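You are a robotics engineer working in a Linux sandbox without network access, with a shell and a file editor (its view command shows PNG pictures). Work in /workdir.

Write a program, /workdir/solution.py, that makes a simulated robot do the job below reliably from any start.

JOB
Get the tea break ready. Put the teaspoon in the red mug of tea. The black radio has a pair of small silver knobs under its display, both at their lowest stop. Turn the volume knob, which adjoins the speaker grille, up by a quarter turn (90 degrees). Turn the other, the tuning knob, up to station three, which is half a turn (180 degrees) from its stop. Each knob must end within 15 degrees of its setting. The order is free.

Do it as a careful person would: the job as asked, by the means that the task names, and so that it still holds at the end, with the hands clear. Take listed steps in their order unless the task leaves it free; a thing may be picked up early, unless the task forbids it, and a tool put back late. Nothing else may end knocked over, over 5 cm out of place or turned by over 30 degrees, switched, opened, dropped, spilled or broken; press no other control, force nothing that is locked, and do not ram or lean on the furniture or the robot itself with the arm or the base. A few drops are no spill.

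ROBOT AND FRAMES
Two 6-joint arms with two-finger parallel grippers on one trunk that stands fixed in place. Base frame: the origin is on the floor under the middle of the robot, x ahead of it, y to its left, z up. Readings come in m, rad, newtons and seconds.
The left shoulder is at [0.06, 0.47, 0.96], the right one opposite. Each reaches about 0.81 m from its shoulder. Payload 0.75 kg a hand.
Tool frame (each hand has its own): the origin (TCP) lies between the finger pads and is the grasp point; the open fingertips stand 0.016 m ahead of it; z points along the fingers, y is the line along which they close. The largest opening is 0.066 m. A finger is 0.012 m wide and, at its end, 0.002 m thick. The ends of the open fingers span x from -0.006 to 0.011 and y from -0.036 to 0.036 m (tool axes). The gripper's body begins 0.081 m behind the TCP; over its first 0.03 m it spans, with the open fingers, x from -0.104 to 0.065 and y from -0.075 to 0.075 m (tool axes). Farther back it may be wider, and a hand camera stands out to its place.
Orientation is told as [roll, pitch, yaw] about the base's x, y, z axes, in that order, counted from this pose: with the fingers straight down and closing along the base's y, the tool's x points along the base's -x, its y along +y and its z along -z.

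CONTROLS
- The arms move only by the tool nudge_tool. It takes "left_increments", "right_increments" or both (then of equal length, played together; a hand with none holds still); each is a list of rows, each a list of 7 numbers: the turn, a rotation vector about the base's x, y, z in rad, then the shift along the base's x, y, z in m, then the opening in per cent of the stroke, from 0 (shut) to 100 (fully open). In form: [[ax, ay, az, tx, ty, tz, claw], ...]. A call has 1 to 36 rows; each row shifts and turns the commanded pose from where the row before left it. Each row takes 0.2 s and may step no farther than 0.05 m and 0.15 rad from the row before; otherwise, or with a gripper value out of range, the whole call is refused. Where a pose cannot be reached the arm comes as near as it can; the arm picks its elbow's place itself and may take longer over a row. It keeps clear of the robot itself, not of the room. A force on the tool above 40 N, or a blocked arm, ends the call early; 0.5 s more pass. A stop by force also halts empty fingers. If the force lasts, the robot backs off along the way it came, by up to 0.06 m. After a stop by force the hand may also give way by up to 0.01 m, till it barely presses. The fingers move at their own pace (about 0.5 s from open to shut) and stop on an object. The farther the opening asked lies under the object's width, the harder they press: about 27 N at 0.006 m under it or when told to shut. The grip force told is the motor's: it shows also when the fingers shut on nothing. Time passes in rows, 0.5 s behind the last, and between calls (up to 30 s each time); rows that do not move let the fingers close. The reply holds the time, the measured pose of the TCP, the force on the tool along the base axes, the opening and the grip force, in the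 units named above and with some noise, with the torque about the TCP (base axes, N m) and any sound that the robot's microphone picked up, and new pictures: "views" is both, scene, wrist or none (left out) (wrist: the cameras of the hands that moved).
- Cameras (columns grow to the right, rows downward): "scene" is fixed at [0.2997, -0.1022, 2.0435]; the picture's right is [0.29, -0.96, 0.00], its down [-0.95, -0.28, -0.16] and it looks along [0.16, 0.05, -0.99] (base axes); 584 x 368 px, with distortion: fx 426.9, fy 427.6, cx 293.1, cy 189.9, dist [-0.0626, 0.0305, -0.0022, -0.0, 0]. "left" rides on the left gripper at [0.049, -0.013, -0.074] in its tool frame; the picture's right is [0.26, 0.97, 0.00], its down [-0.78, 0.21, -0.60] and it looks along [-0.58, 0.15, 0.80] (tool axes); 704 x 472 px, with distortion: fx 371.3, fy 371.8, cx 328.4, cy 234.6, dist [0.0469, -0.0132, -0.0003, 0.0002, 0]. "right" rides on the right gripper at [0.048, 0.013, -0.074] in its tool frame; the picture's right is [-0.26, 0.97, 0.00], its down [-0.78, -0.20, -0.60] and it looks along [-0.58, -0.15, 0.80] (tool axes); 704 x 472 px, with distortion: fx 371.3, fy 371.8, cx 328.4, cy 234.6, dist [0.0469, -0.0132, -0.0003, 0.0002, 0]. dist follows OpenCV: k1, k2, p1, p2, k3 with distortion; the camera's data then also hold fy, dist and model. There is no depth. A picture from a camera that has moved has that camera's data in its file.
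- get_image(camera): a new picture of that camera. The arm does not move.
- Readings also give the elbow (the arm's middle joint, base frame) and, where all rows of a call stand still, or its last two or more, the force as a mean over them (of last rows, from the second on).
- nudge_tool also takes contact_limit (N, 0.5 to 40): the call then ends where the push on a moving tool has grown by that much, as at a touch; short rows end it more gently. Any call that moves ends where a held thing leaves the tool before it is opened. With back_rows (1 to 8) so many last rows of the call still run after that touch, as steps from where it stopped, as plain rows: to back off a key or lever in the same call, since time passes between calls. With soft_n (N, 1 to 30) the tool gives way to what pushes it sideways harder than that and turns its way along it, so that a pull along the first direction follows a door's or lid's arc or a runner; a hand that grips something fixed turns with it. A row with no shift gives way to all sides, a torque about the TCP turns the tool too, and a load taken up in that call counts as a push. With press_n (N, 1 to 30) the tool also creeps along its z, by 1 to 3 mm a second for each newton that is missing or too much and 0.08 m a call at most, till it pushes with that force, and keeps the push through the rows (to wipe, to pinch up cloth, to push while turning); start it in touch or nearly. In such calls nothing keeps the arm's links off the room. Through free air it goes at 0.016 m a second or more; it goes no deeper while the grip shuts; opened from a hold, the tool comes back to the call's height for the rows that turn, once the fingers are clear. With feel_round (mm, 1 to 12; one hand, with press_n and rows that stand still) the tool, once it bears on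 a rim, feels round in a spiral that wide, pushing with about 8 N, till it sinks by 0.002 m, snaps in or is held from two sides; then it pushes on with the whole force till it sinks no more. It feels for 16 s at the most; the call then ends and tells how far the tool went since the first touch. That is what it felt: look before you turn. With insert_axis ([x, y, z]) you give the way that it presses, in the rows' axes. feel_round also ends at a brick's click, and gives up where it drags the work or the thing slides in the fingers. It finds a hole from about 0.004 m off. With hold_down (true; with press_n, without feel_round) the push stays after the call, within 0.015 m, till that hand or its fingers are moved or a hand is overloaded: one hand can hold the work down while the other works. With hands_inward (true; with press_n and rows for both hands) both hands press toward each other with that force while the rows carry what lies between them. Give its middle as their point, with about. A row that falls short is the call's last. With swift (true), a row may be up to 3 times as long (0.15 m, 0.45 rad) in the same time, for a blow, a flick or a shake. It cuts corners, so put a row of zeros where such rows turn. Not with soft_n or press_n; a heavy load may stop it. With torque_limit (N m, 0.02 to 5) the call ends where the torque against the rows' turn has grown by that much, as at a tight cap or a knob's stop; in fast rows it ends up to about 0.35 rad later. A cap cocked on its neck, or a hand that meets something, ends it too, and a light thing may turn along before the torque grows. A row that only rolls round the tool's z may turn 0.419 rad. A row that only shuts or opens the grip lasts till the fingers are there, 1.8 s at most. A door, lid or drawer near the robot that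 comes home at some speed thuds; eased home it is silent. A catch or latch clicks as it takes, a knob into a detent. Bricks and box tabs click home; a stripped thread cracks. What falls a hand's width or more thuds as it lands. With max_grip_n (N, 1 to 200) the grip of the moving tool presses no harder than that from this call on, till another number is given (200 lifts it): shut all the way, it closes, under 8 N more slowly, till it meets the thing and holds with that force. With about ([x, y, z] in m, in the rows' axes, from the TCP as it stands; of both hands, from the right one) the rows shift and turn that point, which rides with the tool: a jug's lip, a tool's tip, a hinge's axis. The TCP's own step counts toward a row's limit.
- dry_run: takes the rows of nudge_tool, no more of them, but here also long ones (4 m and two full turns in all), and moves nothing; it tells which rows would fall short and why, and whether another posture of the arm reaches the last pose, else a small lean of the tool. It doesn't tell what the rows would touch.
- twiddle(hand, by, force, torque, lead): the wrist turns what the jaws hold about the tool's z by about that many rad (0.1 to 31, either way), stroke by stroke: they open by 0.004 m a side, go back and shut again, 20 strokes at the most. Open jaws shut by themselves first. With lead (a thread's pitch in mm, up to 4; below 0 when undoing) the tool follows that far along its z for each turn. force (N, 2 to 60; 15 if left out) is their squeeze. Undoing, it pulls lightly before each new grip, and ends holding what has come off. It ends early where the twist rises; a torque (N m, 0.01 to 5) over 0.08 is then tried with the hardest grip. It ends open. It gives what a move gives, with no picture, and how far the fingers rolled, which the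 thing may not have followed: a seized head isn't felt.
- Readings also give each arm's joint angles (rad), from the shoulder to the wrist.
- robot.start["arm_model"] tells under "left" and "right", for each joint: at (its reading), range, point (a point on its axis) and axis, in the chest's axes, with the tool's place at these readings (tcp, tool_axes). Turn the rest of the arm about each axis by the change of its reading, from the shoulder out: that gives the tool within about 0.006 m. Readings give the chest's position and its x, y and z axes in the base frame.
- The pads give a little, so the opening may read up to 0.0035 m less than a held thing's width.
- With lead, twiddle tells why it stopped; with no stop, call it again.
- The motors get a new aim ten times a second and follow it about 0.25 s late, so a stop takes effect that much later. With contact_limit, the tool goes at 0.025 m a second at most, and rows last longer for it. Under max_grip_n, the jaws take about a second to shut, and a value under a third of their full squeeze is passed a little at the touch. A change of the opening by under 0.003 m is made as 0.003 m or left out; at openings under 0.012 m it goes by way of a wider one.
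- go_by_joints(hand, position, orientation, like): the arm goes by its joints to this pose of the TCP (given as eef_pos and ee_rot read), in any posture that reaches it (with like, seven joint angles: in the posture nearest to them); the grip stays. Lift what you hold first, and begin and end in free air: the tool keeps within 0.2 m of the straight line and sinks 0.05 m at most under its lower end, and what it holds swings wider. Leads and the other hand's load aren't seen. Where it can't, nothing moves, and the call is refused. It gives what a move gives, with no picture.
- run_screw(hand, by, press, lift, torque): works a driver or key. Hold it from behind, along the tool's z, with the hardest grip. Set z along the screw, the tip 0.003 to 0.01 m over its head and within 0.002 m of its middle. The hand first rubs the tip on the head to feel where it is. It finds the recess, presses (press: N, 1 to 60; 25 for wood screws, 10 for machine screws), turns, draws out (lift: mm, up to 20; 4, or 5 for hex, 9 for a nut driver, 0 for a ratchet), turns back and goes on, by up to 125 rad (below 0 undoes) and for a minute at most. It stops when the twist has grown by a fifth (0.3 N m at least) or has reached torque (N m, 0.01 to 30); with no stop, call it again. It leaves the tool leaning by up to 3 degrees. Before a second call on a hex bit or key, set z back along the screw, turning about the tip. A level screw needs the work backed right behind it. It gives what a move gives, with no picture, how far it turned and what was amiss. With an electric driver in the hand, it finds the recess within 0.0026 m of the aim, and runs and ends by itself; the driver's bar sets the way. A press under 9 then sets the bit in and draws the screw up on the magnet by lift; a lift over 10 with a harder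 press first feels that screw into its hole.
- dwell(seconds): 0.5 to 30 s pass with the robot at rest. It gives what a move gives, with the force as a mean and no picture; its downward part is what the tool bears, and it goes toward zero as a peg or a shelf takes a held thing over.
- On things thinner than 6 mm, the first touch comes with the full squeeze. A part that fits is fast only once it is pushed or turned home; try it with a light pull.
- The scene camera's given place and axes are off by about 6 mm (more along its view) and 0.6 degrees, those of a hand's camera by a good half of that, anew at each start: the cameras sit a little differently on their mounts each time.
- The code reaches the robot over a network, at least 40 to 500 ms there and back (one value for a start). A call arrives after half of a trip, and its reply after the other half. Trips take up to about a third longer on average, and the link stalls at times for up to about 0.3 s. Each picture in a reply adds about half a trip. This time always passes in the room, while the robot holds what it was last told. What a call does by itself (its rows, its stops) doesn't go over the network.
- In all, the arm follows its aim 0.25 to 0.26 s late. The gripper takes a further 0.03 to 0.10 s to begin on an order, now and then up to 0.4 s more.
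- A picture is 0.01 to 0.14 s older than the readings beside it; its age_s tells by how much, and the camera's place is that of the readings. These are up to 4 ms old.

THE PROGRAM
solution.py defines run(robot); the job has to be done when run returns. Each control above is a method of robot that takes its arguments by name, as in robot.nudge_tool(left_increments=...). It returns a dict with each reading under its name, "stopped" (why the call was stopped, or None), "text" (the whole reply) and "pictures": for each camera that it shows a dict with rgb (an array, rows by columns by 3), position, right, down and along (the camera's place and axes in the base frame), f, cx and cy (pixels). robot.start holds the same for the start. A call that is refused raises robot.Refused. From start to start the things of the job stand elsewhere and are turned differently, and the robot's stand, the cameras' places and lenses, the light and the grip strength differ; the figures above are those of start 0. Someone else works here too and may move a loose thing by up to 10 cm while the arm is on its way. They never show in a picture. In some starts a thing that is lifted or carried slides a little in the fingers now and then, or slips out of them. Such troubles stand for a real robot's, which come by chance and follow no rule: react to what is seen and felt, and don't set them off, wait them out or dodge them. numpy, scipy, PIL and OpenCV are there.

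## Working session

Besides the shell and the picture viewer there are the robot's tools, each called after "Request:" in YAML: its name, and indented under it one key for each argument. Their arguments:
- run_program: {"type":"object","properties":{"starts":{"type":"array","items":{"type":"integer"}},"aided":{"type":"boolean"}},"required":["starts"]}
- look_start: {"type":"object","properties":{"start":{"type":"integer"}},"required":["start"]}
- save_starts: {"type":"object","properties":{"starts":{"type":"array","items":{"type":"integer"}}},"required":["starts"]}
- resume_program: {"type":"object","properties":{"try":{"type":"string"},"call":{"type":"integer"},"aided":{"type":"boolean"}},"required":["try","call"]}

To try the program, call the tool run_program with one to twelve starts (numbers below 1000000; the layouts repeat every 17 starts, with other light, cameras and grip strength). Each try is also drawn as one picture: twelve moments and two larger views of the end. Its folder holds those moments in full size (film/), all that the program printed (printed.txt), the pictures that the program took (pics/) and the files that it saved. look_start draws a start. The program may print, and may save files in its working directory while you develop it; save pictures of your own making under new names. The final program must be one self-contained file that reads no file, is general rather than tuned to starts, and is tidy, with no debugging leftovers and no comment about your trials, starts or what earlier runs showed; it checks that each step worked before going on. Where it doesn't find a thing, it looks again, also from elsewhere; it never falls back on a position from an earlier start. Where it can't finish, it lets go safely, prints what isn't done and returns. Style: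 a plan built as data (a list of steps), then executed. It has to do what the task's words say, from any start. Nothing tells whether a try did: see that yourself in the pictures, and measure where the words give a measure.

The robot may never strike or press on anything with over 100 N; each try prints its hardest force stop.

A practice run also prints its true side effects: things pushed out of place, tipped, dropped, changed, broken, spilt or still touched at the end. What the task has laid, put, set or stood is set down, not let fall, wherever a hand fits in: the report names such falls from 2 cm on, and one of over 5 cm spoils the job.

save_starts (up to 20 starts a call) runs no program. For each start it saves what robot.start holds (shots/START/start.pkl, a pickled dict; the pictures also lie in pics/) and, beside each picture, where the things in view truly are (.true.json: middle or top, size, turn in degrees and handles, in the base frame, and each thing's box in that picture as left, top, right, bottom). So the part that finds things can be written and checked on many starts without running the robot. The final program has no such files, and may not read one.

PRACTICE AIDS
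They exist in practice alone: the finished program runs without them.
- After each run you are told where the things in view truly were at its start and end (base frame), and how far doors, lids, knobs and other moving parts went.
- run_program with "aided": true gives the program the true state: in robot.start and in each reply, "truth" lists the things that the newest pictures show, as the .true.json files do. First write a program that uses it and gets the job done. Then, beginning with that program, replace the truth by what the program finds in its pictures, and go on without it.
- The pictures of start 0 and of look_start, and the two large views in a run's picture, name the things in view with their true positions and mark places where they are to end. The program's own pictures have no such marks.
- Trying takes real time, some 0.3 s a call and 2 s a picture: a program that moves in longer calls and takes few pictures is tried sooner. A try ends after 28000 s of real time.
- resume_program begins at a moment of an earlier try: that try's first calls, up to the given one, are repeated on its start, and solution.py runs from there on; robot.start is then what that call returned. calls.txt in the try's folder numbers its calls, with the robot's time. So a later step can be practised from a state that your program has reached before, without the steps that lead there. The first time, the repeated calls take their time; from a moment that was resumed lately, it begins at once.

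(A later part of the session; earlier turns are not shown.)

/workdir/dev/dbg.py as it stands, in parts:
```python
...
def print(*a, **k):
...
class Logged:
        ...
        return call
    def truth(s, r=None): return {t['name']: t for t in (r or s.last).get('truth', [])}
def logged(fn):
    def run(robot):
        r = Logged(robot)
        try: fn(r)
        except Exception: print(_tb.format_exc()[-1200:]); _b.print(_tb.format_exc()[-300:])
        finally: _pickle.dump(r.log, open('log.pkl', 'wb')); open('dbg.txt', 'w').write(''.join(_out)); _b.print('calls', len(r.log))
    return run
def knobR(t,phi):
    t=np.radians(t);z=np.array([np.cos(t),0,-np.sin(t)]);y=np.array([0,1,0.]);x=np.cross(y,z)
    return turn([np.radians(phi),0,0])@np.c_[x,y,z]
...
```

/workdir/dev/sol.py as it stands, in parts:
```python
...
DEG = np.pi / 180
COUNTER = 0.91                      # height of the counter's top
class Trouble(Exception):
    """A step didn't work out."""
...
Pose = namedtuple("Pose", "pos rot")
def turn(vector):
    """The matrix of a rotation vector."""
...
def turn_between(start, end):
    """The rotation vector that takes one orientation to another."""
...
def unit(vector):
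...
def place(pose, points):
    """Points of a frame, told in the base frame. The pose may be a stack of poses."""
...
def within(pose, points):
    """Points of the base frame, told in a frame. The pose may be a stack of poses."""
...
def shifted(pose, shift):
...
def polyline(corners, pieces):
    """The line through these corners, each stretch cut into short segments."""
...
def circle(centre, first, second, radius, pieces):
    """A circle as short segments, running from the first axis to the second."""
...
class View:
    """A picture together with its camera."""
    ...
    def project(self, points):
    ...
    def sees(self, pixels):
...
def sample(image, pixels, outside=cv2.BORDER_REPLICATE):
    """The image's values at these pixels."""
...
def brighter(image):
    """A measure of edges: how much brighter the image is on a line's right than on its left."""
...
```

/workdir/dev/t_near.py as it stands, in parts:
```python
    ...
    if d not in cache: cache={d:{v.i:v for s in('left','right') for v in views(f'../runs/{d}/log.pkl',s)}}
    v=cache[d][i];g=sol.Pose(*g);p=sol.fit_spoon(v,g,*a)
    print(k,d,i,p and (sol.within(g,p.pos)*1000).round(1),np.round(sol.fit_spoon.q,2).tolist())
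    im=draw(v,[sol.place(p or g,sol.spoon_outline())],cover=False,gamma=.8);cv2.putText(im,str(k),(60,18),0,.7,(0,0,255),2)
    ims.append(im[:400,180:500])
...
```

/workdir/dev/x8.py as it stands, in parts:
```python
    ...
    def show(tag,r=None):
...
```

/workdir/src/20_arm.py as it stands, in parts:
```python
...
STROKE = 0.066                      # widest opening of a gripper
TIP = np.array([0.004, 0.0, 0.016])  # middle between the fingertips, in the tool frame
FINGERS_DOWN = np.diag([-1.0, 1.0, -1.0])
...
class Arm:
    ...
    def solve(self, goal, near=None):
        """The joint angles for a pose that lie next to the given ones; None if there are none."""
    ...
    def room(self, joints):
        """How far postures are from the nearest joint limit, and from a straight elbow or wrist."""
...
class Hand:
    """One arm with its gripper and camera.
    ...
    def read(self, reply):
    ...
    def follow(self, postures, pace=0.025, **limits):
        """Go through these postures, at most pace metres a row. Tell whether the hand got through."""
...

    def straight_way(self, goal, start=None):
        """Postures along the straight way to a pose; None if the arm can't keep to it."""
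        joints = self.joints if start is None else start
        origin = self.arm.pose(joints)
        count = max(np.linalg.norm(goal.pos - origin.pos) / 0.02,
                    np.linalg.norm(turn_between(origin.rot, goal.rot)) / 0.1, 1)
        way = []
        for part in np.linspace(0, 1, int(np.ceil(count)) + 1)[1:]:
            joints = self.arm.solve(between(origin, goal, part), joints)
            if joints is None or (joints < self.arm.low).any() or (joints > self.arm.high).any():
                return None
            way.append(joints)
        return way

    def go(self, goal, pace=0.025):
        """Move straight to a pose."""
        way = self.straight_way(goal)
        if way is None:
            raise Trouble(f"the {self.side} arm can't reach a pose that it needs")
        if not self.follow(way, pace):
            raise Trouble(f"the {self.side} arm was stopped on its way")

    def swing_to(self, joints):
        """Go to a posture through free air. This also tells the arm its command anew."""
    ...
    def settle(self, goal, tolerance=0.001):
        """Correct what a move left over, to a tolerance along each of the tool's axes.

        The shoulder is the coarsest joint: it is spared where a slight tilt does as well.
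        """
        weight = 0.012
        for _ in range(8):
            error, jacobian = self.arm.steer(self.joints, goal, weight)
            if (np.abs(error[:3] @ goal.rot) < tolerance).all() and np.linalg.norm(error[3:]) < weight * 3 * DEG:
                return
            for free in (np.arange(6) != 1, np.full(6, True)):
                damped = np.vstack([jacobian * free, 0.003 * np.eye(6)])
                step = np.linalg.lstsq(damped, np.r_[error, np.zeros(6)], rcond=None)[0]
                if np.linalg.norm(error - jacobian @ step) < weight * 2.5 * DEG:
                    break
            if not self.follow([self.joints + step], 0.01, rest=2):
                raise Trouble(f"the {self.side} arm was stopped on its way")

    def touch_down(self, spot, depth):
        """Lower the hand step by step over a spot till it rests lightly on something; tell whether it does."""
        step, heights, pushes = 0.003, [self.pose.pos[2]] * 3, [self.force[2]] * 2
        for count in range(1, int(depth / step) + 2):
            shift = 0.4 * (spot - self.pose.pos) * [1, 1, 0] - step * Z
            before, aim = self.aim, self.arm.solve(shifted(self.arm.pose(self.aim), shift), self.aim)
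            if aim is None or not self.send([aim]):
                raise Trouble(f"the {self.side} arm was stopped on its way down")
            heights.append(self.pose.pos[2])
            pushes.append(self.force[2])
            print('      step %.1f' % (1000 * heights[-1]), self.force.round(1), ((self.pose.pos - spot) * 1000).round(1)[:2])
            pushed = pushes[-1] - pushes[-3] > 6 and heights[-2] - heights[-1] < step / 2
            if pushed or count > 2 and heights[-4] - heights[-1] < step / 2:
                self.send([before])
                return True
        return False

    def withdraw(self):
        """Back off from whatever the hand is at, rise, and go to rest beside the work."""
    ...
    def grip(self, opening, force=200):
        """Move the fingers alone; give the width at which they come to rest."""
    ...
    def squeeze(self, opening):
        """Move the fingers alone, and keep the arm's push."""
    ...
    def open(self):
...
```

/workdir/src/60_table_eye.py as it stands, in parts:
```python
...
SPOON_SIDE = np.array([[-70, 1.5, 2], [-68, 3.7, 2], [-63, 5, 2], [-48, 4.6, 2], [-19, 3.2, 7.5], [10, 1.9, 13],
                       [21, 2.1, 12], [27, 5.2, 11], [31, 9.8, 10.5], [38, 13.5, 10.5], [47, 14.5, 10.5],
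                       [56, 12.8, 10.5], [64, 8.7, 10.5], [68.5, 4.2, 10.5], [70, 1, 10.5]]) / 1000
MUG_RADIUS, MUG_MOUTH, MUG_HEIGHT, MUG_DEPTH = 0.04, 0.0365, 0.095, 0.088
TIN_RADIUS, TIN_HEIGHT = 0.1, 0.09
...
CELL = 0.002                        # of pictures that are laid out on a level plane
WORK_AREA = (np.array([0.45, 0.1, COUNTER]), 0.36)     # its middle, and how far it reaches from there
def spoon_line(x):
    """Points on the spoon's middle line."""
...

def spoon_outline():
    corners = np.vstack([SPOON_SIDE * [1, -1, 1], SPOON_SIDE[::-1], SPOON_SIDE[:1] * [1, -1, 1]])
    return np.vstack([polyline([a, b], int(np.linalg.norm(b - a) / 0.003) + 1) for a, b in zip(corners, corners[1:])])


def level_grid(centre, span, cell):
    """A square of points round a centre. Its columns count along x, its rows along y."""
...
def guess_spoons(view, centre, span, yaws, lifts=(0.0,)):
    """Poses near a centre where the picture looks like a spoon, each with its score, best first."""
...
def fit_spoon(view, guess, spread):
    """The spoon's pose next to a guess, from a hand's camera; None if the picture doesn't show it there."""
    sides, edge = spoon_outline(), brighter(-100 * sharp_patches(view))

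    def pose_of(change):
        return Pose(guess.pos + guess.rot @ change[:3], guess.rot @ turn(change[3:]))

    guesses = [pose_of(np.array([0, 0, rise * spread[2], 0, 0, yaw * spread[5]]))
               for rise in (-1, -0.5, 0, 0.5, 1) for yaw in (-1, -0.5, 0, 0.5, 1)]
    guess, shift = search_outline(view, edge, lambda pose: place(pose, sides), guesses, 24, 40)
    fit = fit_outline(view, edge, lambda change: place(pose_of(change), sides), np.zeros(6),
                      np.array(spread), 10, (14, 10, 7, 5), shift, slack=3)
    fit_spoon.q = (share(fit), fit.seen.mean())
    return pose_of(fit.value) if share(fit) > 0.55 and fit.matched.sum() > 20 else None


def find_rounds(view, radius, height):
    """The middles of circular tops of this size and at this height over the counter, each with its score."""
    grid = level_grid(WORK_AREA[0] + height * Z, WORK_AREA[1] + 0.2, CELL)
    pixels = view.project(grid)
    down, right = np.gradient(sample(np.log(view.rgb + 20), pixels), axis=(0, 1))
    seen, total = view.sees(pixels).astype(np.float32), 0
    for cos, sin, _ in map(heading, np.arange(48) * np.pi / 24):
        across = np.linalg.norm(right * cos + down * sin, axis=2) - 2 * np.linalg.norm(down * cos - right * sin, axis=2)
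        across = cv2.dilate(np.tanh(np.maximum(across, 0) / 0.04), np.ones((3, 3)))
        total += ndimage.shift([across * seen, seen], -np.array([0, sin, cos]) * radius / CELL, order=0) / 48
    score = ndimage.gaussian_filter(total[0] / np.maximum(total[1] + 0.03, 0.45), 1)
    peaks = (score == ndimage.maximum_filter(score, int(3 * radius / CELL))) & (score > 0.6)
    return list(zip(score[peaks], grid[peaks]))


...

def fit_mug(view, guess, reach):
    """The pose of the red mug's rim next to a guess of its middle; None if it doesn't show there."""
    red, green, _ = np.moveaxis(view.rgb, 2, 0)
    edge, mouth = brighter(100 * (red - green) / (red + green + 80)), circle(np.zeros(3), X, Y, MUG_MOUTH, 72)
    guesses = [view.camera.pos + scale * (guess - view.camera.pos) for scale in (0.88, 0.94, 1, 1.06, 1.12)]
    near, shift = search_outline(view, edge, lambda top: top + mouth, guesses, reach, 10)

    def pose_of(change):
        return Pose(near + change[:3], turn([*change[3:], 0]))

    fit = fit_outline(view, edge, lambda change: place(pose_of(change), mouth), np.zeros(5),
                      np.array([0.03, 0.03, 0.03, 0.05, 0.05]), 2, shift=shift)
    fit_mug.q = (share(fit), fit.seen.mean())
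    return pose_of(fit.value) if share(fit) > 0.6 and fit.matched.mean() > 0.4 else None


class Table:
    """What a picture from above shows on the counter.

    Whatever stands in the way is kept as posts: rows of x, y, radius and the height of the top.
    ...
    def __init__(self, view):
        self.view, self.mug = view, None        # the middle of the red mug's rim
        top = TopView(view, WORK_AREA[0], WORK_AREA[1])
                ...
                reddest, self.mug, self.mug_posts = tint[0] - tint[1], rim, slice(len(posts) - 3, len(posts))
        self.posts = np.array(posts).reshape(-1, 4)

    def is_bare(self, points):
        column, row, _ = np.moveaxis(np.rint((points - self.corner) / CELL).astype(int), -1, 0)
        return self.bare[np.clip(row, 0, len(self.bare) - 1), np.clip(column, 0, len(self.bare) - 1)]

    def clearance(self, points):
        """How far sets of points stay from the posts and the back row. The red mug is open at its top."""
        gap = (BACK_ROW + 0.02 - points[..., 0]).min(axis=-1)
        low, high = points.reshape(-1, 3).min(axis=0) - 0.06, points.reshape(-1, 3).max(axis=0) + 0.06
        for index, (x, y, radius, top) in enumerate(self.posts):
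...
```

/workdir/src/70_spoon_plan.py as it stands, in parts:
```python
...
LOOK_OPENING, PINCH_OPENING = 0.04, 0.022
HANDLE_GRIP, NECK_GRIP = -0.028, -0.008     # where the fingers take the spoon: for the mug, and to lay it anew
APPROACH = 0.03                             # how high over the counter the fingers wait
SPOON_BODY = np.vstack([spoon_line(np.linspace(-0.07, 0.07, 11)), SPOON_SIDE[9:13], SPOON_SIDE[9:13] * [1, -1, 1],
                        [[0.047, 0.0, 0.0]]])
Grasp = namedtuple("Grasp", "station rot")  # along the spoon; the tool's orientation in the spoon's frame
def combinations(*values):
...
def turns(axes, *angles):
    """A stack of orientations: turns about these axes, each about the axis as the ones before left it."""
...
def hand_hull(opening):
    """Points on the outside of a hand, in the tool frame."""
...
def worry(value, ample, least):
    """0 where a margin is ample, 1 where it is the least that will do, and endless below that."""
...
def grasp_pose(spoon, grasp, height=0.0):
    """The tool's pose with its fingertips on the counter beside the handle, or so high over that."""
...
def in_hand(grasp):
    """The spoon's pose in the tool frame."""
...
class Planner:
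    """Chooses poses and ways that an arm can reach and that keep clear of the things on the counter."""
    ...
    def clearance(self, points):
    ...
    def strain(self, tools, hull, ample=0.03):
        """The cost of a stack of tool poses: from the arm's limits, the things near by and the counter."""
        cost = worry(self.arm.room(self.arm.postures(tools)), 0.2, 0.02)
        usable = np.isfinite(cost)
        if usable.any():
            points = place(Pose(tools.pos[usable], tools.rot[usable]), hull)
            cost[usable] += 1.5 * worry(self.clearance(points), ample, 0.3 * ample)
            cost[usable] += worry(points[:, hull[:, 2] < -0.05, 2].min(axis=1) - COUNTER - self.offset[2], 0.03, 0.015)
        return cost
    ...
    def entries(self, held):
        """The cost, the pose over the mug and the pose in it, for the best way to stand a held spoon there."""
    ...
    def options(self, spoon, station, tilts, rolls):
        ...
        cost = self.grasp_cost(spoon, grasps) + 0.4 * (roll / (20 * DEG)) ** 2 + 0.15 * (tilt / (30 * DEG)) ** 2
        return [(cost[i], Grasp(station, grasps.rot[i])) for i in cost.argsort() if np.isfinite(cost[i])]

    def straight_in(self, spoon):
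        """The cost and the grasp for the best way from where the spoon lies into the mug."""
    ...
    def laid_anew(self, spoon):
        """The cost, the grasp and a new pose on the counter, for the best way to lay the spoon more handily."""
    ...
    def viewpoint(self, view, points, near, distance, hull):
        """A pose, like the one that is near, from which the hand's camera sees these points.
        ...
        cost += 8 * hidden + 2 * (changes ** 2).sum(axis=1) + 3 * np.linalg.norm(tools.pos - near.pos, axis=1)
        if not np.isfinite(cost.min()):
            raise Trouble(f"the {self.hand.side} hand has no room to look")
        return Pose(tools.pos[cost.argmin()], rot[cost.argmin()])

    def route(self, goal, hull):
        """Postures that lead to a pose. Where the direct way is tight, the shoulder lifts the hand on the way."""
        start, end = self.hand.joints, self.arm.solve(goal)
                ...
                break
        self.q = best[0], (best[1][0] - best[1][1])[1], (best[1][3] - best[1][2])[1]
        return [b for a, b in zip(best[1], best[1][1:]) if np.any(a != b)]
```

View /workdir/v/a.png

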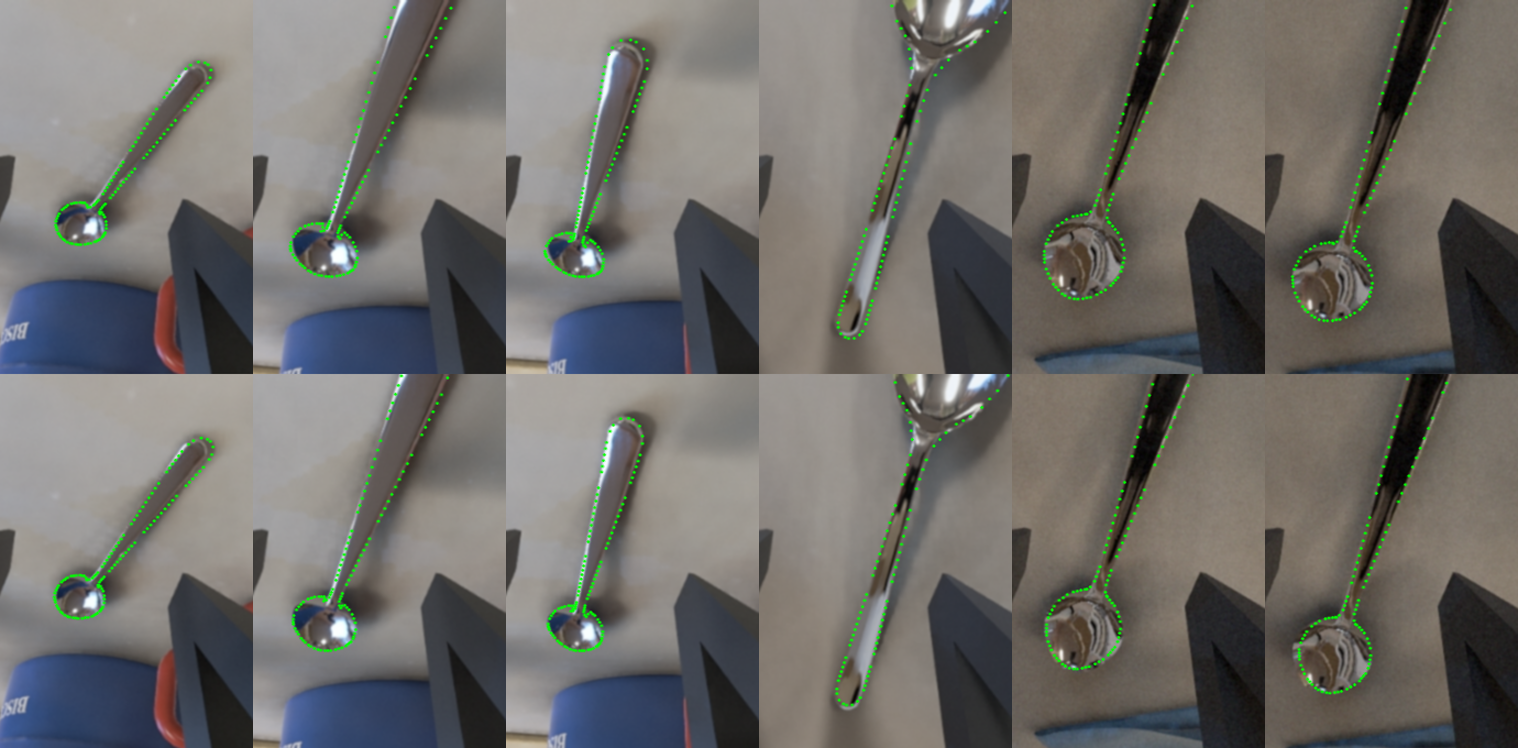

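```bash
cd /workdir && python3 - <<'E'
import re
p='src/60_table_eye.py';s=open(p).read()
s=s.replace('''MUG_RADIUS, MUG_MOUTH,''','''BOWL_MIDDLE, BOWL_SIZE = np.array([0.047, 0.0, 0.0105]), np.array([0.023, 0.0145, 0.0105])
MUG_RADIUS, MUG_MOUTH,''')
s=s.replace('''def spoon_outline():
    corners = np.vstack([SPOON_SIDE * [1, -1, 1], SPOON_SIDE[::-1], SPOON_SIDE[:1] * [1, -1, 1]])
    return np.vstack([polyline([a, b], int(np.linalg.norm(b - a) / 0.003) + 1) for a, b in zip(corners, corners[1:])])
''','''def spoon_outline(eye):
    """The spoon's outline as seen from this point: on the near side, the bowl's belly shows under its rim."""
    corners = np.vstack([SPOON_SIDE * [1, -1, 1], SPOON_SIDE[::-1], SPOON_SIDE[:1] * [1, -1, 1]])
    outline = np.vstack([polyline([a, b], int(np.linalg.norm(b - a) / 0.003) + 1) for a, b in zip(corners, corners[1:])])
    bowl = outline[..., 0] > 0.026
    sight, rim = unit((eye - BOWL_MIDDLE) / BOWL_SIZE), (outline[bowl] - BOWL_MIDDLE) / BOWL_SIZE
    belly = unit(unit(rim) * sight[2] - np.maximum(rim @ sight, 0)[:, None] * Z)
    outline[bowl] = BOWL_MIDDLE + BOWL_SIZE * belly * np.linalg.norm(rim, axis=1, keepdims=True)
    return outline
''')
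s=s.replace("sides, edge = spoon_outline(), brighter","sides, edge = spoon_outline(within(guess, view.camera.pos)), brighter")
a=s.index('def find_rounds');
s=s[:a]+'''def new_marks(view, earlier):
    """From 0 to 1: where a camera that stood still shows something small that it didn't show before."""
    change = np.clip(128 + 80 * np.log((view.rgb + 20) / (earlier.rgb + 20)), 0, 255).astype(np.uint8)
    off = np.abs(change - cv2.medianBlur(change, 41).astype(np.float32)).mean(axis=2)
    return np.tanh((off / 7) ** 2) * view.clear


def trace_spoon(view, marks, poses, start, end):
    """Of a stack of poses, the one at which a stretch of the spoon up to one end lies on the marks, and its score."""
    line = spoon_line(np.r_[np.linspace(start, 0.97 * end, 16), end * np.array([1.08, 1.14, 1.2])])
    line[line[:, 0] > 0.03, 2] -= 0.004
    points = place(poses, line)
    aside = 0.016 * unit(np.cross(poses.rot[..., 0], poses.pos - view.camera.pos))[:, None]
    on, left, right = (sample(marks, view.project(points + side * aside)) for side in (0, 1, -1))
    beside = (left + right) / 2
    scores = (on - beside)[:, :16].mean(axis=1) - 0.3 * np.maximum(on - beside, 0)[:, 16:].mean(axis=1)
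    best = scores.argmax()
    return Pose(poses.pos[best], poses.rot[best]), scores[best]


'''+s[a:]
a=s.index('def fit_mug');
s=s[:a]+'''def redness(view):
    red, green, _ = np.moveaxis(view.rgb, 2, 0)
    return 100 * (red - green) / (red + green + 80)


def guess_mug(view, centre, span):
    """The place near a centre where the picture looks most like the red mug's rim."""
    grid = level_grid(centre, span + MUG_RADIUS, CELL)
    pixels = view.project(grid)
    red = np.tanh(np.maximum(sample(redness(view), pixels) - 12, 0) / 12) * view.sees(pixels)
    reach = np.linalg.norm(level_grid(np.zeros(3), MUG_RADIUS + 0.006, CELL), axis=2)
    ring, mouth = (reach > MUG_MOUTH - 0.002) & (reach < MUG_RADIUS + 0.002), reach < MUG_MOUTH - 0.006
    scores = cv2.filter2D(red, -1, ring / ring.sum() - 0.8 * mouth / mouth.sum(), borderType=cv2.BORDER_CONSTANT)
    scores[np.linalg.norm(grid - centre, axis=2) > span] = -1
    return grid[np.unravel_index(scores.argmax(), scores.shape)]


'''+s[a:]
s=s.replace('''    red, green, _ = np.moveaxis(view.rgb, 2, 0)
    edge, mouth = brighter(100 * (red - green) / (red + green + 80)), circle''','''    edge, mouth = brighter(redness(view)), circle''')
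s=s.replace('''class Table:
''','''def find_mug(view, near, span):
    """The middle of the red mug's rim, where it was or up to so far from there; None if it doesn't show."""
    seen = fit_mug(view, near, 70) or fit_mug(view, guess_mug(view, near, span), 50)
    return seen and seen.pos


class Table:
''')
s=s.replace('''        self.posts = np.array(posts).reshape(-1, 4)
''','''        self.posts = np.array(posts).reshape(-1, 4)

    def put_mug(self, rim):
        """Take note that the red mug stands here."""
        if self.mug is None:
            self.mug_posts = slice(len(self.posts), None)
            self.posts = np.vstack([self.posts, [*rim[:2], MUG_RADIUS, COUNTER + MUG_HEIGHT]])
        self.posts[self.mug_posts, :2] += rim[:2] - self.posts[self.mug_posts.start, :2]
        self.mug = np.array([*rim[:2], COUNTER + MUG_HEIGHT])
''')
s=s.replace("self.view, self.mug = view, None        # the middle","self.mug = None                         # the middle")
open(p,'w').write(s)

p='src/70_spoon_plan.py';s=open(p).read()
s=s.replace('''SPOON_BODY =''','''SIGHT = np.array([-0.095, 0.0, 0.14])       # a point that a hand's camera sees between the open fingers
SPOON_BODY =''')
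s=s.replace('''        """The cost of a stack of tool poses: from the arm's limits, the things near by and the counter."""
        cost = worry(self.arm.room(self.arm.postures(tools)), 0.2, 0.02)
''','''        """The cost of a stack of tool poses: from the arm's limits, the things near by and the counter.

        With a nearly straight elbow the joints' friction reads as a large force, which would stop the arm.
        """
        postures = self.arm.postures(tools)
        cost = worry(self.arm.room(postures), 0.2, 0.02) + worry(postures[:, 2], 1.05, 0.7)
''')
s=s.replace('''        return [(cost[i], Grasp''','''        cost += 0.4 * (1 - (grasps.rot @ unit(SIGHT))[:, 2] ** 2)
        return [(cost[i], Grasp''')
s=s.replace('''        if not np.isfinite(cost.min()):
            raise Trouble(f"the {self.hand.side} hand has no room to look")
        return Pose(tools.pos[cost.argmin()], rot[cost.argmin()])
''','''        cost += 1.5 * (1 - unit(points.mean(axis=0) - place(tools, [within(tool, view.camera.pos)])[:, 0])[:, 2] ** 2)
        return self.cheapest(tools, cost)

    def watchpoint(self, other):
        """A pose from which the hand's camera sees the mug, and from the side what a hand at the other pose holds."""
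        azimuth, tilt = combinations(np.arange(0, 360, 10) * DEG, np.array([15, 22, 30]) * DEG)
        rot = turns("ZY", azimuth, -tilt) @ FINGERS_DOWN
        tools, hull = Pose(self.table.mug + self.offset + 0.03 * Z - rot @ SIGHT, rot), hand_hull(STROKE)
        apart = np.linalg.norm(place(tools, hull)[:, :, None] - place(other, hull), axis=3).min(axis=(1, 2))
        cost = self.strain(tools, hull, 0.06) + worry(apart, 0.11, 0.06) + 2 * (1 - (rot[..., 1] @ other.rot[:, 1]) ** 2 - 1) ** 2
        return self.cheapest(tools, cost - tilt)

    def cheapest(self, tools, cost):
        if not np.isfinite(cost.min()):
            raise Trouble(f"the {self.hand.side} hand has no room to look")
        return Pose(tools.pos[cost.argmin()], tools.rot[cost.argmin()])
''')
s=s.replace("2 * (1 - (rot[..., 1] @ other.rot[:, 1]) ** 2 - 1) ** 2","3 * (rot[..., 1] @ other.rot[:, 1]) ** 2")
s=s.replace('''    def route(self, goal, hull):
        """Postures that lead to a pose. Where the direct way is tight, the shoulder lifts the hand on the way."""''','''    def travel(self, goal, hull):
        """Go to a pose. Where the direct way is tight, the shoulder lifts the hand on the way."""''')
s=s.replace('''        self.q = best[0], (best[1][0] - best[1][1])[1], (best[1][3] - best[1][2])[1]
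        return [b for a, b in zip(best[1], best[1][1:]) if np.any(a != b)]
''','''        self.hand.go_through([b for a, b in zip(best[1], best[1][1:]) if np.any(a != b)])
        print('   travel', self.hand.side[0], np.round([best[0], (best[1][0] - best[1][1])[1], (best[1][3] - best[1][2])[1]], 3), 'off', ((self.hand.pose.pos - goal.pos) * 1000).round(), 'elbow %.2f' % end[2], len(self.hand.robot.log))  # DBG
''')
open(p,'w').write(s)

p='src/20_arm.py';s=open(p).read()
s=s.replace('''        if not self.follow(way, pace):
            raise Trouble(f"the {self.side} arm was stopped on its way")
''','''        self.go_through(way, pace)
''')
s=s.replace('''    def straight_way(self''','''    def go_through(self, postures, pace=0.025, **limits):
        if not self.follow(postures, pace, **limits):
            raise Trouble(f"the {self.side} arm was stopped on its way")

    def straight_way(self''')
s=s.replace('''            if not self.follow([self.joints + step], 0.01, rest=2):
                raise Trouble(f"the {self.side} arm was stopped on its way")
''','''            self.go_through([self.joints + step], 0.01, rest=2)
''')
s=s.replace('''            print('      step %.1f' % (1000 * heights[-1]), self.force.round(1), ((self.pose.pos - spot) * 1000).round(1)[:2])
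            pushed = pushes[-1] - pushes[-3] > 6 and''','''            print('' if count > 1 else '      steps', '%.1f/%.0f' % (1000 * (heights[-1] - spot[2]), self.force[2]), end='')  # DBG
            pushed = count > 1 and pushes[-1] > 10 and pushes[-1] - pushes[-3] > 6 and''')
open(p,'w').write(s)
E
cat > src/80_spoon.py <<'E'


# ---------------------------------------------------------------- handling the spoon

SPOON_TIP = SPOON_SIDE[-1] * [1, 0, 1]
ALL_YAWS = np.arange(0, 360, 6) * DEG


def yaw_of(pose):
    return np.arctan2(pose.rot[1, 0], pose.rot[0, 0])


def levelled(pose):
    return Pose(pose.pos, turn(Z * yaw_of(pose)))


class Watcher:
    """The free hand, which watches from the side how the spoon goes into the mug."""

    def __init__(self, hand, table, carrier):
        self.hand, planner = hand, Planner(hand, table)
        hand.opening = STROKE
        planner.travel(planner.watchpoint(carrier), hand_hull(STROKE))
        self.rim = table.mug
        self.look()
        self.empty = self.view                  # the picture without the spoon

    def look(self):
        """Take a picture; give how far the mug's rim lies from where it was."""
        self.view = self.hand.look()
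        before, seen = self.rim, find_mug(self.view, self.rim, 0.13)
        if seen is None:
            raise Trouble("the mug can't be seen from the side")
        self.rim = seen
        print('   watch', ((seen - before) * 1000).round(), np.round(fit_mug.q, 2), len(self.hand.robot.log))  # DBG
        return seen - before

    def hanging(self, spoon, hinge):
        """The spoon's pose, told from the mug's rim, next to this one; it may have turned about the hinge."""
        aside, rise, swing = combinations(*[np.arange(-0.03, 0.031, 0.003)] * 2, np.arange(-40, 41, 4) * DEG)
        rot = Rotation.from_rotvec(swing[:, None] * hinge).as_matrix() @ spoon.rot
        grips = place(spoon, HANDLE_GRIP * X) + aside[:, None] * unit(np.cross(hinge, Z)) + rise[:, None] * Z
        poses = Pose(self.rim + grips - HANDLE_GRIP * rot[..., 0], rot)
        seen, score = trace_spoon(self.view, new_marks(self.view, self.empty), poses, -0.01, 0.07)
        print('   hanging %.2f' % score, ((place(seen, SPOON_TIP) - self.rim - place(spoon, SPOON_TIP)) * 1000).round(), round(turn_between(spoon.rot, seen.rot) @ hinge / DEG))  # DBG
        self.hand.robot.note('trace', self.hand.side, tuple(seen))  # DBG
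        if score < 0.35:
            raise Trouble("the spoon doesn't show over the mug")
        return shifted(seen, -self.rim)

    def sees_spoon_in_mug(self):
        """Whether a handle now stands out of the mug."""
        self.look()
        azimuth, lean, off = combinations(np.arange(0, 360, 4) * DEG, np.arange(0, 41, 4) * DEG, [0.024, 0.03, 0.036])
        rot = turns("ZY", azimuth, np.pi / 2 + lean)
        rests = self.rim + off[:, None] * (turns("Z", azimuth) @ X)
        poses = Pose(rests - np.einsum("nij,nj->ni", rot, spoon_line(0.07 - MUG_DEPTH / np.cos(lean))), rot)
        seen, score = trace_spoon(self.view, new_marks(self.view, self.empty), poses, -0.028, -0.07)
        print('   in mug %.2f' % score)  # DBG
        self.hand.robot.note('trace', self.hand.side, tuple(seen))  # DBG
        return score > 0.35


class Teaspoon:
    """Takes the teaspoon from the counter and stands it in the red mug."""

    def __init__(self, robot, hands):
        self.robot, self.hands = robot, hands
        self.table = self.planner = self.hand = self.watcher = None
        self.pose = None                        # on the counter
        self.grasp = None
        self.held = None                        # its pose in the tool frame, while it is in the fingers
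        self.doubted = []                       # places where a hand didn't find it
        self.relaid = 0
        self.done = False

    def overviews(self):
        """Pictures of the counter from above: from the fixed camera, then from the hands."""
        yield View(self.robot.get_image(camera="scene")["pictures"]["scene"])
        for hand, side in zip(self.hands, (1, -1)):
            for y in (0.22, 0.04):
                rot = turn(Z * -0.5 * side) @ turn(Y * 10 * DEG) @ FINGERS_DOWN
                hand.swing_to(hand.arm.solve(Pose(np.array([0.33, side * y + 0.06, COUNTER + 0.22]), rot)))
                hand.open()
                view = hand.look()
                hand.withdraw()
                yield view

    def doubts(self, spot):
        return sum(np.linalg.norm(spot - doubted) < 0.02 for doubted in self.doubted)

    def survey(self):
        """With both hands out of the way, find the spoon, the mug and what stands near them."""
        for hand in self.hands:
            hand.withdraw()
        self.table = self.planner = self.hand = self.watcher = self.pose = None
        for view in self.overviews():
            if self.table is None:
                self.table = Table(view)
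            elif self.table.mug is None:
                rim = find_mug(view, WORK_AREA[0] + MUG_HEIGHT * Z, WORK_AREA[1])
                if rim is not None:
                    self.table.put_mug(rim)
            guesses = [(score - 0.2 * self.doubts(pose.pos), pose) for score, pose in guess_spoons(view, *WORK_AREA, ALL_YAWS)
                       if self.table.clearance(place(pose, SPOON_BODY)) > -0.008]
            score, pose = max(guesses, key=lambda guess: guess[0], default=(0, None))
            if self.pose is None and score > 0.4:
                self.pose = pose
            if self.pose is not None and self.table.mug is not None:
                print('survey %.2f' % score, self.pose.pos, round(yaw_of(self.pose) / DEG), self.table.mug, len(self.table.posts))  # DBG
                return
        raise Trouble(f"the {'spoon' if self.pose is None else 'red mug'} wasn't found")

    def plan(self):
        """The steps that take the spoon into the mug, or else to where it lies better for that."""
        options = []
        for hand in self.hands:
            planner = self.planner if hand is self.hand else Planner(hand, self.table)
            cost, grasp = planner.straight_in(self.pose)
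            options.append((cost, planner, [(self.pick_up, grasp), (self.bring_over_mug,), (self.stand_in_mug,)]))
            if cost > 1:
                cost, grasp, spot = planner.laid_anew(self.pose)
                options.append((cost + 0.6 + self.relaid, planner, [(self.pick_up, grasp), (self.lay_down, spot)]))
        cost, self.planner, steps = min(options, key=lambda option: option[0])
        if not np.isfinite(cost):
            raise Trouble("no hand can get at the spoon")
        if self.hand not in (None, self.planner.hand):
            self.hand.withdraw()
        self.hand = self.planner.hand
        print('plan', self.hand.side, [round(float(o[0]), 2) for o in options], steps[1][0].__name__, (Rotation.from_matrix(steps[0][1].rot @ FINGERS_DOWN).as_euler('XYZ') / DEG).round())  # DBG
        return steps

    def hull(self):
        spoon = [] if self.held is None else [place(self.held, SPOON_BODY)]
        return np.vstack([hand_hull(self.hand.width), *spoon])

    def travel(self, goal):
        self.planner.travel(goal, self.hull())

    def look_at(self, points, near, distance):
        self.travel(self.planner.viewpoint(self.hand.look(), points, near, distance, self.hull()))
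        return self.hand.look()

    def make_out(self):
        """Measure the spoon's pose with the hand's camera."""
        self.hand.grip(LOOK_OPENING)
        frame = np.column_stack(combinations(np.linspace(-0.085, 0.085, 7), [-0.015, 0.015], [0.007]))
        for distance in (0.15, 0.2):
            view = self.look_at(place(self.pose, frame), grasp_pose(self.pose, self.grasp, 0.07), distance)
            yaws = yaw_of(self.pose) + np.arange(-20, 21, 5) * DEG
            _, guess = guess_spoons(view, self.pose.pos, 0.05, yaws, np.arange(-0.03, 0.031, 0.015))[0]
            seen = fit_spoon(view, guess, [0.01, 0.01, 0.015, 0.03, 0.005, 0.07])
            print('   seen', seen and (within(self.pose, seen.pos) * 1000).round(), np.round(fit_spoon.q, 2), len(self.robot.log))  # DBG
            if seen:
                break
        if not seen or np.linalg.norm((seen.pos - self.pose.pos)[:2]) > 0.03 and not self.doubts(self.pose.pos):
            self.doubted.append(self.pose.pos)
            raise Trouble("the spoon isn't where it seemed to be")
        self.planner.offset += seen.pos - self.pose.pos
        self.pose = levelled(seen)

    def pick_up(self, grasp):
        """Steer the fingers down beside the handle, feel for the counter, and pinch."""
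        hand, self.grasp = self.hand, grasp
        self.make_out()
        self.travel(grasp_pose(self.pose, grasp, APPROACH))
        for height, opening in ((0.02, LOOK_OPENING), (0.01, PINCH_OPENING)):
            seen = fit_spoon(hand.look(), self.pose, [0.001, 0.003, 0.001, 0.02, 0.004, 0.02])
            print('   near', seen and (within(self.pose, seen.pos) * 1000).round(), np.round(fit_spoon.q, 2), len(self.robot.log))  # DBG
            if seen is None or np.linalg.norm(seen.pos - self.pose.pos) > 0.018:
                raise Trouble("the spoon doesn't show under the hand")
            self.pose, hand.opening = levelled(seen), opening
            hand.go(grasp_pose(self.pose, grasp, height), 0.008)
        spot = grasp_pose(self.pose, grasp).pos
        if not hand.touch_down(spot, 0.04):
            raise Trouble("the fingers didn't find the counter")
        print('   touch', ((hand.pose.pos - spot) @ self.pose.rot * 1000).round(1))  # DBG
        self.pose = shifted(self.pose, (hand.pose.pos[2] - spot[2]) * Z)
        if abs(hand.pose.rot[2, 1]) > np.sin(8 * DEG):
            hand.squeeze(0.013)
            hand.touch_down(hand.pose.pos, 0.006)
        if not 0.0015 < hand.squeeze(0) < 0.013:
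            raise Trouble("the fingers missed the spoon")
        self.held = in_hand(Grasp(within(self.pose, place(hand.pose, TIP))[0], grasp.rot))
        hand.go(grasp_pose(self.pose, grasp, APPROACH), 0.01)
        self.check_hold()

    def check_hold(self):
        print('   hold', self.hand.width, len(self.robot.log))  # DBG
        self.robot.peek(self.hand.side)  # DBG
        if self.hand.width < 0.0015:
            raise Trouble("the spoon slipped out of the fingers")

    def lay_down(self, spot):
        """Lay the spoon on the counter at this pose."""
        hand, grasp = self.hand, self.grasp
        spot = shifted(spot, (self.pose.pos[2] - spot.pos[2]) * Z)
        self.travel(grasp_pose(spot, grasp, APPROACH))
        self.check_hold()
        hand.go(grasp_pose(spot, grasp, 0.015), 0.008)
        hand.touch_down(grasp_pose(spot, grasp).pos, 0.045)
        print()  # DBG
        hand.squeeze(PINCH_OPENING)
        self.pose, self.held = Pose(place(hand.pose, self.held.pos), spot.rot), None
        self.relaid += 1
        hand.go(grasp_pose(self.pose, grasp, APPROACH), 0.01)

    def rim(self):
        return self.table.mug + self.planner.offset

    def locate_mug(self):
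        """Measure where the mug stands with the hand's camera; if it has been moved, look round for it."""
        for span, distance in ((0.05, 0.16), (0.12, 0.28), (0.05, 0.18), (0.14, 0.35), (0.05, 0.2)):
            view = self.look_at(circle(self.rim(), X, Y, span, 16)[:, 0], self.entry()[0], distance)
            seen = find_mug(view, self.rim(), 0.13)
            print('   mug', None if seen is None else ((seen - self.rim()) * 1000).round(), np.round(fit_mug.q, 2), len(self.robot.log))  # DBG
            if seen is None:
                continue
            if np.linalg.norm((seen - self.rim())[:2]) > 0.035:
                self.table.put_mug(seen - self.planner.offset)
            elif span < 0.1:
                self.planner.offset = seen - self.table.mug
                return
        raise Trouble("the mug isn't where it was")

    def entry(self):
        cost, over, inside = self.planner.entries(self.held)
        if not np.isfinite(cost):
            raise Trouble("the hand has no room at the mug")
        return over, inside

    def bring_over_mug(self):
        """Hang the spoon over the mug, till the other hand sees its bowl over the middle."""
        hand = self.hand
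        self.locate_mug()
        over, _ = self.entry()
        self.travel(hand.arm.pose(hand.arm.solve(over) - 0.2 * (np.arange(6) == 1)))
        self.watcher = Watcher(next(other for other in self.hands if other is not hand), self.table, over)
        for _ in range(5):
            self.travel(over)
            self.check_hold()
            moved = self.watcher.look() * [1, 1, 0]
            if np.linalg.norm(moved) > 0.006:
                self.table.put_mug(self.table.mug + moved)
            else:
                believed = Pose(place(hand.pose, self.held.pos) - self.rim(), hand.pose.rot @ self.held.rot)
                seen = self.watcher.hanging(believed, hand.pose.rot[:, 1])
                self.held = Pose(within(hand.pose, seen.pos + self.rim()), hand.pose.rot.T @ seen.rot)
            over, _ = self.entry()
            if np.linalg.norm(over.pos - hand.pose.pos) < 0.02 and np.linalg.norm(turn_between(over.rot, hand.pose.rot)) < 0.25:
                return
        raise Trouble("the spoon doesn't come to hang over the mug")

    def stand_in_mug(self):
        """Lower the spoon bowl first to the bottom of the mug, and let it lean on the rim."""
        hand = self.hand
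        over, inside = self.entry()
        hand.go(over, 0.01)
        hand.settle(over, 0.004)
        try:
            hand.go(inside, 0.01)
        except Trouble:
            hand.go(over, 0.01)
            raise
        print('   in', ((hand.pose.pos - inside.pos) * 1000).round(), hand.force)  # DBG
        self.watcher.hand.look(); self.robot.peek(self.hand.side)  # DBG
        hand.squeeze(0.018)
        self.held = None
        hand.go(shifted(inside, 0.02 * Z - 0.06 * inside.rot[:, 2]), 0.012)
        hand.withdraw()
        self.done = self.watcher.sees_spoon_in_mug()
        if not self.done:
            raise Trouble("the spoon doesn't show in the mug")

    def recover(self):
        """Lay the spoon back if the fingers still hold it; else see whether it has landed in the mug."""
        if self.held is not None and self.hand.width > 0.0015:
            if self.watcher:
                self.watcher.hand.withdraw()
            self.lay_down(self.pose)
        elif self.hand:
            self.held = None
            self.hand.squeeze(max(self.hand.width, 0.018))
            self.hand.withdraw()
            self.done = bool(self.watcher) and self.watcher.sees_spoon_in_mug()

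    def put_in_mug(self):
        if not self.done:
            self.survey()
        while not self.done:
            for action, *arguments in self.plan():
                action(*arguments)
E
cat > src/90_main.py <<'E'


# ---------------------------------------------------------------- the job

Step = namedtuple("Step", "name action recovery tries")


def carry_out(step):
    """Try a step till it has worked, and tell whether it has."""
    for _ in range(step.tries):
        try:
            step.action()
            return True
        except Trouble as trouble:
            print(f"{step.name}: {trouble}")
        try:
            step.recovery()
        except Trouble as trouble:
            print(f"{step.name}: {trouble}")
    return False
E
cd dev && python3 - <<'E'
p='dbg.py';s=open(p).read()
s=s.replace("    def truth(s","""    def note(s, *a): s.log[-1][2].setdefault('notes', []).append(a)
    def peek(s, side):
        r = s.get_image(camera=side); T = s.truth(r).get('teaspoon')
        if T: print('      truth', T['centre'], T.get('yaw'), T.get('tilt'), T.get('foot_top_z'))
    def truth(s""")
s=s.replace("_b.print(_tb.format_exc()[-300:])","_b.print(_tb.format_exc()[-120:])")
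open(p,'w').write(s)
open('x11.py','w').write('''@logged
def run(robot):
    H=[Hand(robot,s) for s in ('left','right')]
    for h in H:h.look(robot.start)
    S=Teaspoon(robot,H)
    _b.print('ok',carry_out(Step('spoon',S.put_in_mug,S.recover,3)))
    for h in H:h.withdraw()
''')
E
python3 build.py dbg.py x11.py; cat t_plan.py; sed -i 's/sol.spoon_outline()/sol.spoon_outline(sol.within(g,v.camera.pos))/; s/p=sol.fit_spoon(v,g,\*a)/a=([0.01, 0.01, 0.015, 0.03, 0.005, 0.07] if a[0][0]>.009 else [0.001, 0.003, 0.001, 0.02, 0.004, 0.02],);p=sol.fit_spoon(v,g,*a)/' t_near.py; python3 t_near.py | awk '{printf "%s | ", $0} NR%2==0{print ""}'
```

```text
from lib import *
import sol,rep,time,sys
from sol import *
np.set_printoptions(precision=2,suppress=True,linewidth=200)
def desc(g):
    if g is None: return '-'
    r,t,s=Rotation.from_matrix(g.rot@FINGERS_DOWN).as_euler('XYZ')/DEG
    return 'a%d b%d %s'%(round(-t),round(r),'camBowl' if abs(s)>90 else 'camEnd')
def true_table(s):
    T={}
    for k in range(s%17,57,17):T.update(truth(k))
    tb=Table(View(load(s)['pictures']['scene']));posts=[]
    for n in ('yellow mug','blue mug','red mug'):
        t=T[n];h=heading(t['yaw']*DEG);c=np.array(t['centre'])-.0195*h
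        posts+=[[*c[:2],.04,1.005]]+[[*(c+r*h)[:2],.012,.997] for r in (.052,.068)]
    tb.mug=np.array([*c[:2],1.005]);tb.mug_posts=slice(6,9);posts+=[[*T['biscuit tin']['centre'][:2],.103,1.012]];tb.posts=np.array(posts)
    t=T['teaspoon'];return tb,Pose(np.array([*t['centre'][:2],.91]),turn(Z*t['yaw']*DEG))
if __name__=='__main__':
  for s in map(int,sys.argv[1:]):
    class R:start=load(s)
    tb,sp=true_table(s)
    for side in ('left','right'):
        P=Planner(Hand(R,side),tb);t=time.time()
        c,g=P.straight_in(sp);t1=time.time()
        if side=='right' and not np.isfinite(c):continue
        msg=''
        if g is not None:
            e,o,i=P.entries(in_hand(g));msg='entry %.2f tilt %d lean %d'%(e,np.arccos(-i.rot[2,2])/DEG,np.arccos(-.999999*(i.rot@in_hand(g).rot)[2,0])/DEG)
            msg+=' gap %d %d'%(1000*tb.clearance(place(grasp_pose(sp,g),hand_hull(.04))),1000*tb.clearance(place(i,hand_hull(.018))))
        print(s,side,'direct %.2f'%c,desc(g),msg,end=' | ')
        if c>.7:
            c,g,p=P.laid_anew(sp);print('relay %.2f'%c,desc(g),p and (p.pos[:2],round(np.arctan2(p.rot[1,0],p.rot[0,0])/DEG)),'%.1f %.1f'%(t1-t,time.time()-t1),end='')
        print()
0 018_start15 7 [-12.2  -1.1 -16.9] [0.99, 1.0] | 1 018_start15 9 [ 1.6  3.7 -1.5] [0.9, 0.68] | 
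2 018_start15 11 [0.1 0.7 1.8] [0.95, 0.61] | 3 019_start0 7 [0.9 6.3 6.9] [0.98, 0.89] | 
4 019_start0 9 [-0.   2.5 -2.1] [0.99, 0.59] | 5 019_start0 11 [ 1.8  0.3 -0.3] [0.92, 0.61] | 
6 019_start1 7 [ 7.9  3.2 21. ] [0.81, 1.0] | 7 019_start1 9 [-1.5 -5.1 -0.5] [0.65, 0.72] | 
8 019_start1 11 [0.2 0.3 0.3] [0.67, 0.69] | 9 019_start1 40 [-6.7 -1.5  4.1] [0.67, 1.0] | 
10 019_start1 42 [-2.8  4.  -0.8] [0.76, 0.92] | 11 019_start1 44 None [0.52, 0.92] | 
12 019_start2 7 [ 0.4  1.4 -2.9] [0.86, 1.0] | 13 019_start2 9 [-3.9 -2.7  4.7] [0.84, 0.77] | 
14 019_start2 11 [ 1.3 -0.4 -0.3] [0.82, 0.82] | 15 019_start4 7 [-30.2 -10.1 -16.1] [0.96, 1.0] | 
16 019_start4 9 [-5.5  3.9 -2.7] [0.92, 0.66] | 17 019_start4 11 [ 0.2 -0.3  0.9] [0.95, 0.71] | 
18 019_start4 35 [-4.1  2.3  1.3] [0.91, 1.0] | 19 019_start4 37 [-0.4  1.7 -1.9] [0.89, 0.6] | 
20 019_start4 39 [-1.4 -0.1 -1.9] [0.87, 0.58] | 
```

```bash
cd /workdir/dev && python3 t_plan.py $(seq 0 16) 2>&1 | cut -c1-190
```

```text
0 left direct inf -  | relay 2.02 a-8 b-24 camBowl (array([0.54, 0.16]), 0) 0.0 0.5
1 left direct 2.02 a10 b15 camBowl entry 1.14 tilt 70 lean 10 gap 19 10 | relay 1.13 a8 b16 camBowl (array([0.36, 0.12]), -90) 0.2 0.4
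2 left direct 2.39 a10 b-10 camEnd entry 1.47 tilt 60 lean 20 gap 18 7 | relay 1.10 a16 b-16 camEnd (array([0.56, 0.12]), -15) 0.1 0.6
3 left direct 0.78 a30 b-15 camBowl entry 0.21 tilt 55 lean 5 gap 21 20 | relay 1.29 a32 b-8 camEnd (array([0.52, 0.14]), -90) 0.2 0.4
4 left direct inf -  | relay 1.04 a-16 b-8 camBowl (array([0.4, 0.1]), 45) 0.0 0.6
5 left direct 2.77 a10 b5 camEnd entry 1.38 tilt 65 lean 15 gap 11 8 | relay 0.35 a0 b0 camEnd (array([0.36, 0.1 ]), -90) 0.3 0.5
6 left direct 0.62 a30 b10 camBowl entry 0.34 tilt 59 lean 0 gap 27 19 | 
7 left direct 1.27 a25 b20 camBowl entry 0.34 tilt 55 lean 10 gap 15 17 | relay 0.92 a8 b16 camBowl (array([0.5 , 0.06]), -90) 0.4 0.5
8 left direct 1.22 a25 b20 camBowl entry 0.34 tilt 55 lean 10 gap 16 17 | relay 0.78 a8 b-8 camBowl (array([0.52, 0.1 ]), 15) 0.4 0.6
9 left direct inf -  | relay 1.84 a0 b8 camEnd (array([0.4 , 0.22]), -30) 0.0 0.3
10 left direct 1.82 a10 b20 camBowl entry 1.22 tilt 70 lean 10 gap 30 9 | relay 0.82 a8 b8 camEnd (array([0.42, 0.18]), 0) 0.3 0.6
11 left direct 0.37 a30 b-5 camBowl entry 0.16 tilt 55 lean 5 gap 26 21 | 
11 right direct 0.61 a35 b0 camBowl entry 0.11 tilt 50 lean 5 gap 24 23 | 
12 left direct inf -  | relay 0.65 a0 b8 camEnd (array([0.4, 0.1]), -30) 0.2 0.6
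13 left direct 0.34 a30 b-5 camBowl entry 0.16 tilt 55 lean 5 gap 32 21 | 
13 right direct 1.24 a30 b5 camBowl entry 0.16 tilt 55 lean 5 gap 18 21 | relay inf - None 0.0 0.3
14 left direct inf -  | relay 1.53 a-16 b-8 camBowl (array([0.42, 0.16]), -15) 0.0 0.6
15 left direct 0.30 a30 b0 camBowl entry 0.15 tilt 55 lean 5 gap 52 22 | 
16 left direct 0.56 a20 b5 camBowl entry 0.43 tilt 60 lean 10 gap 27 17 | 
```

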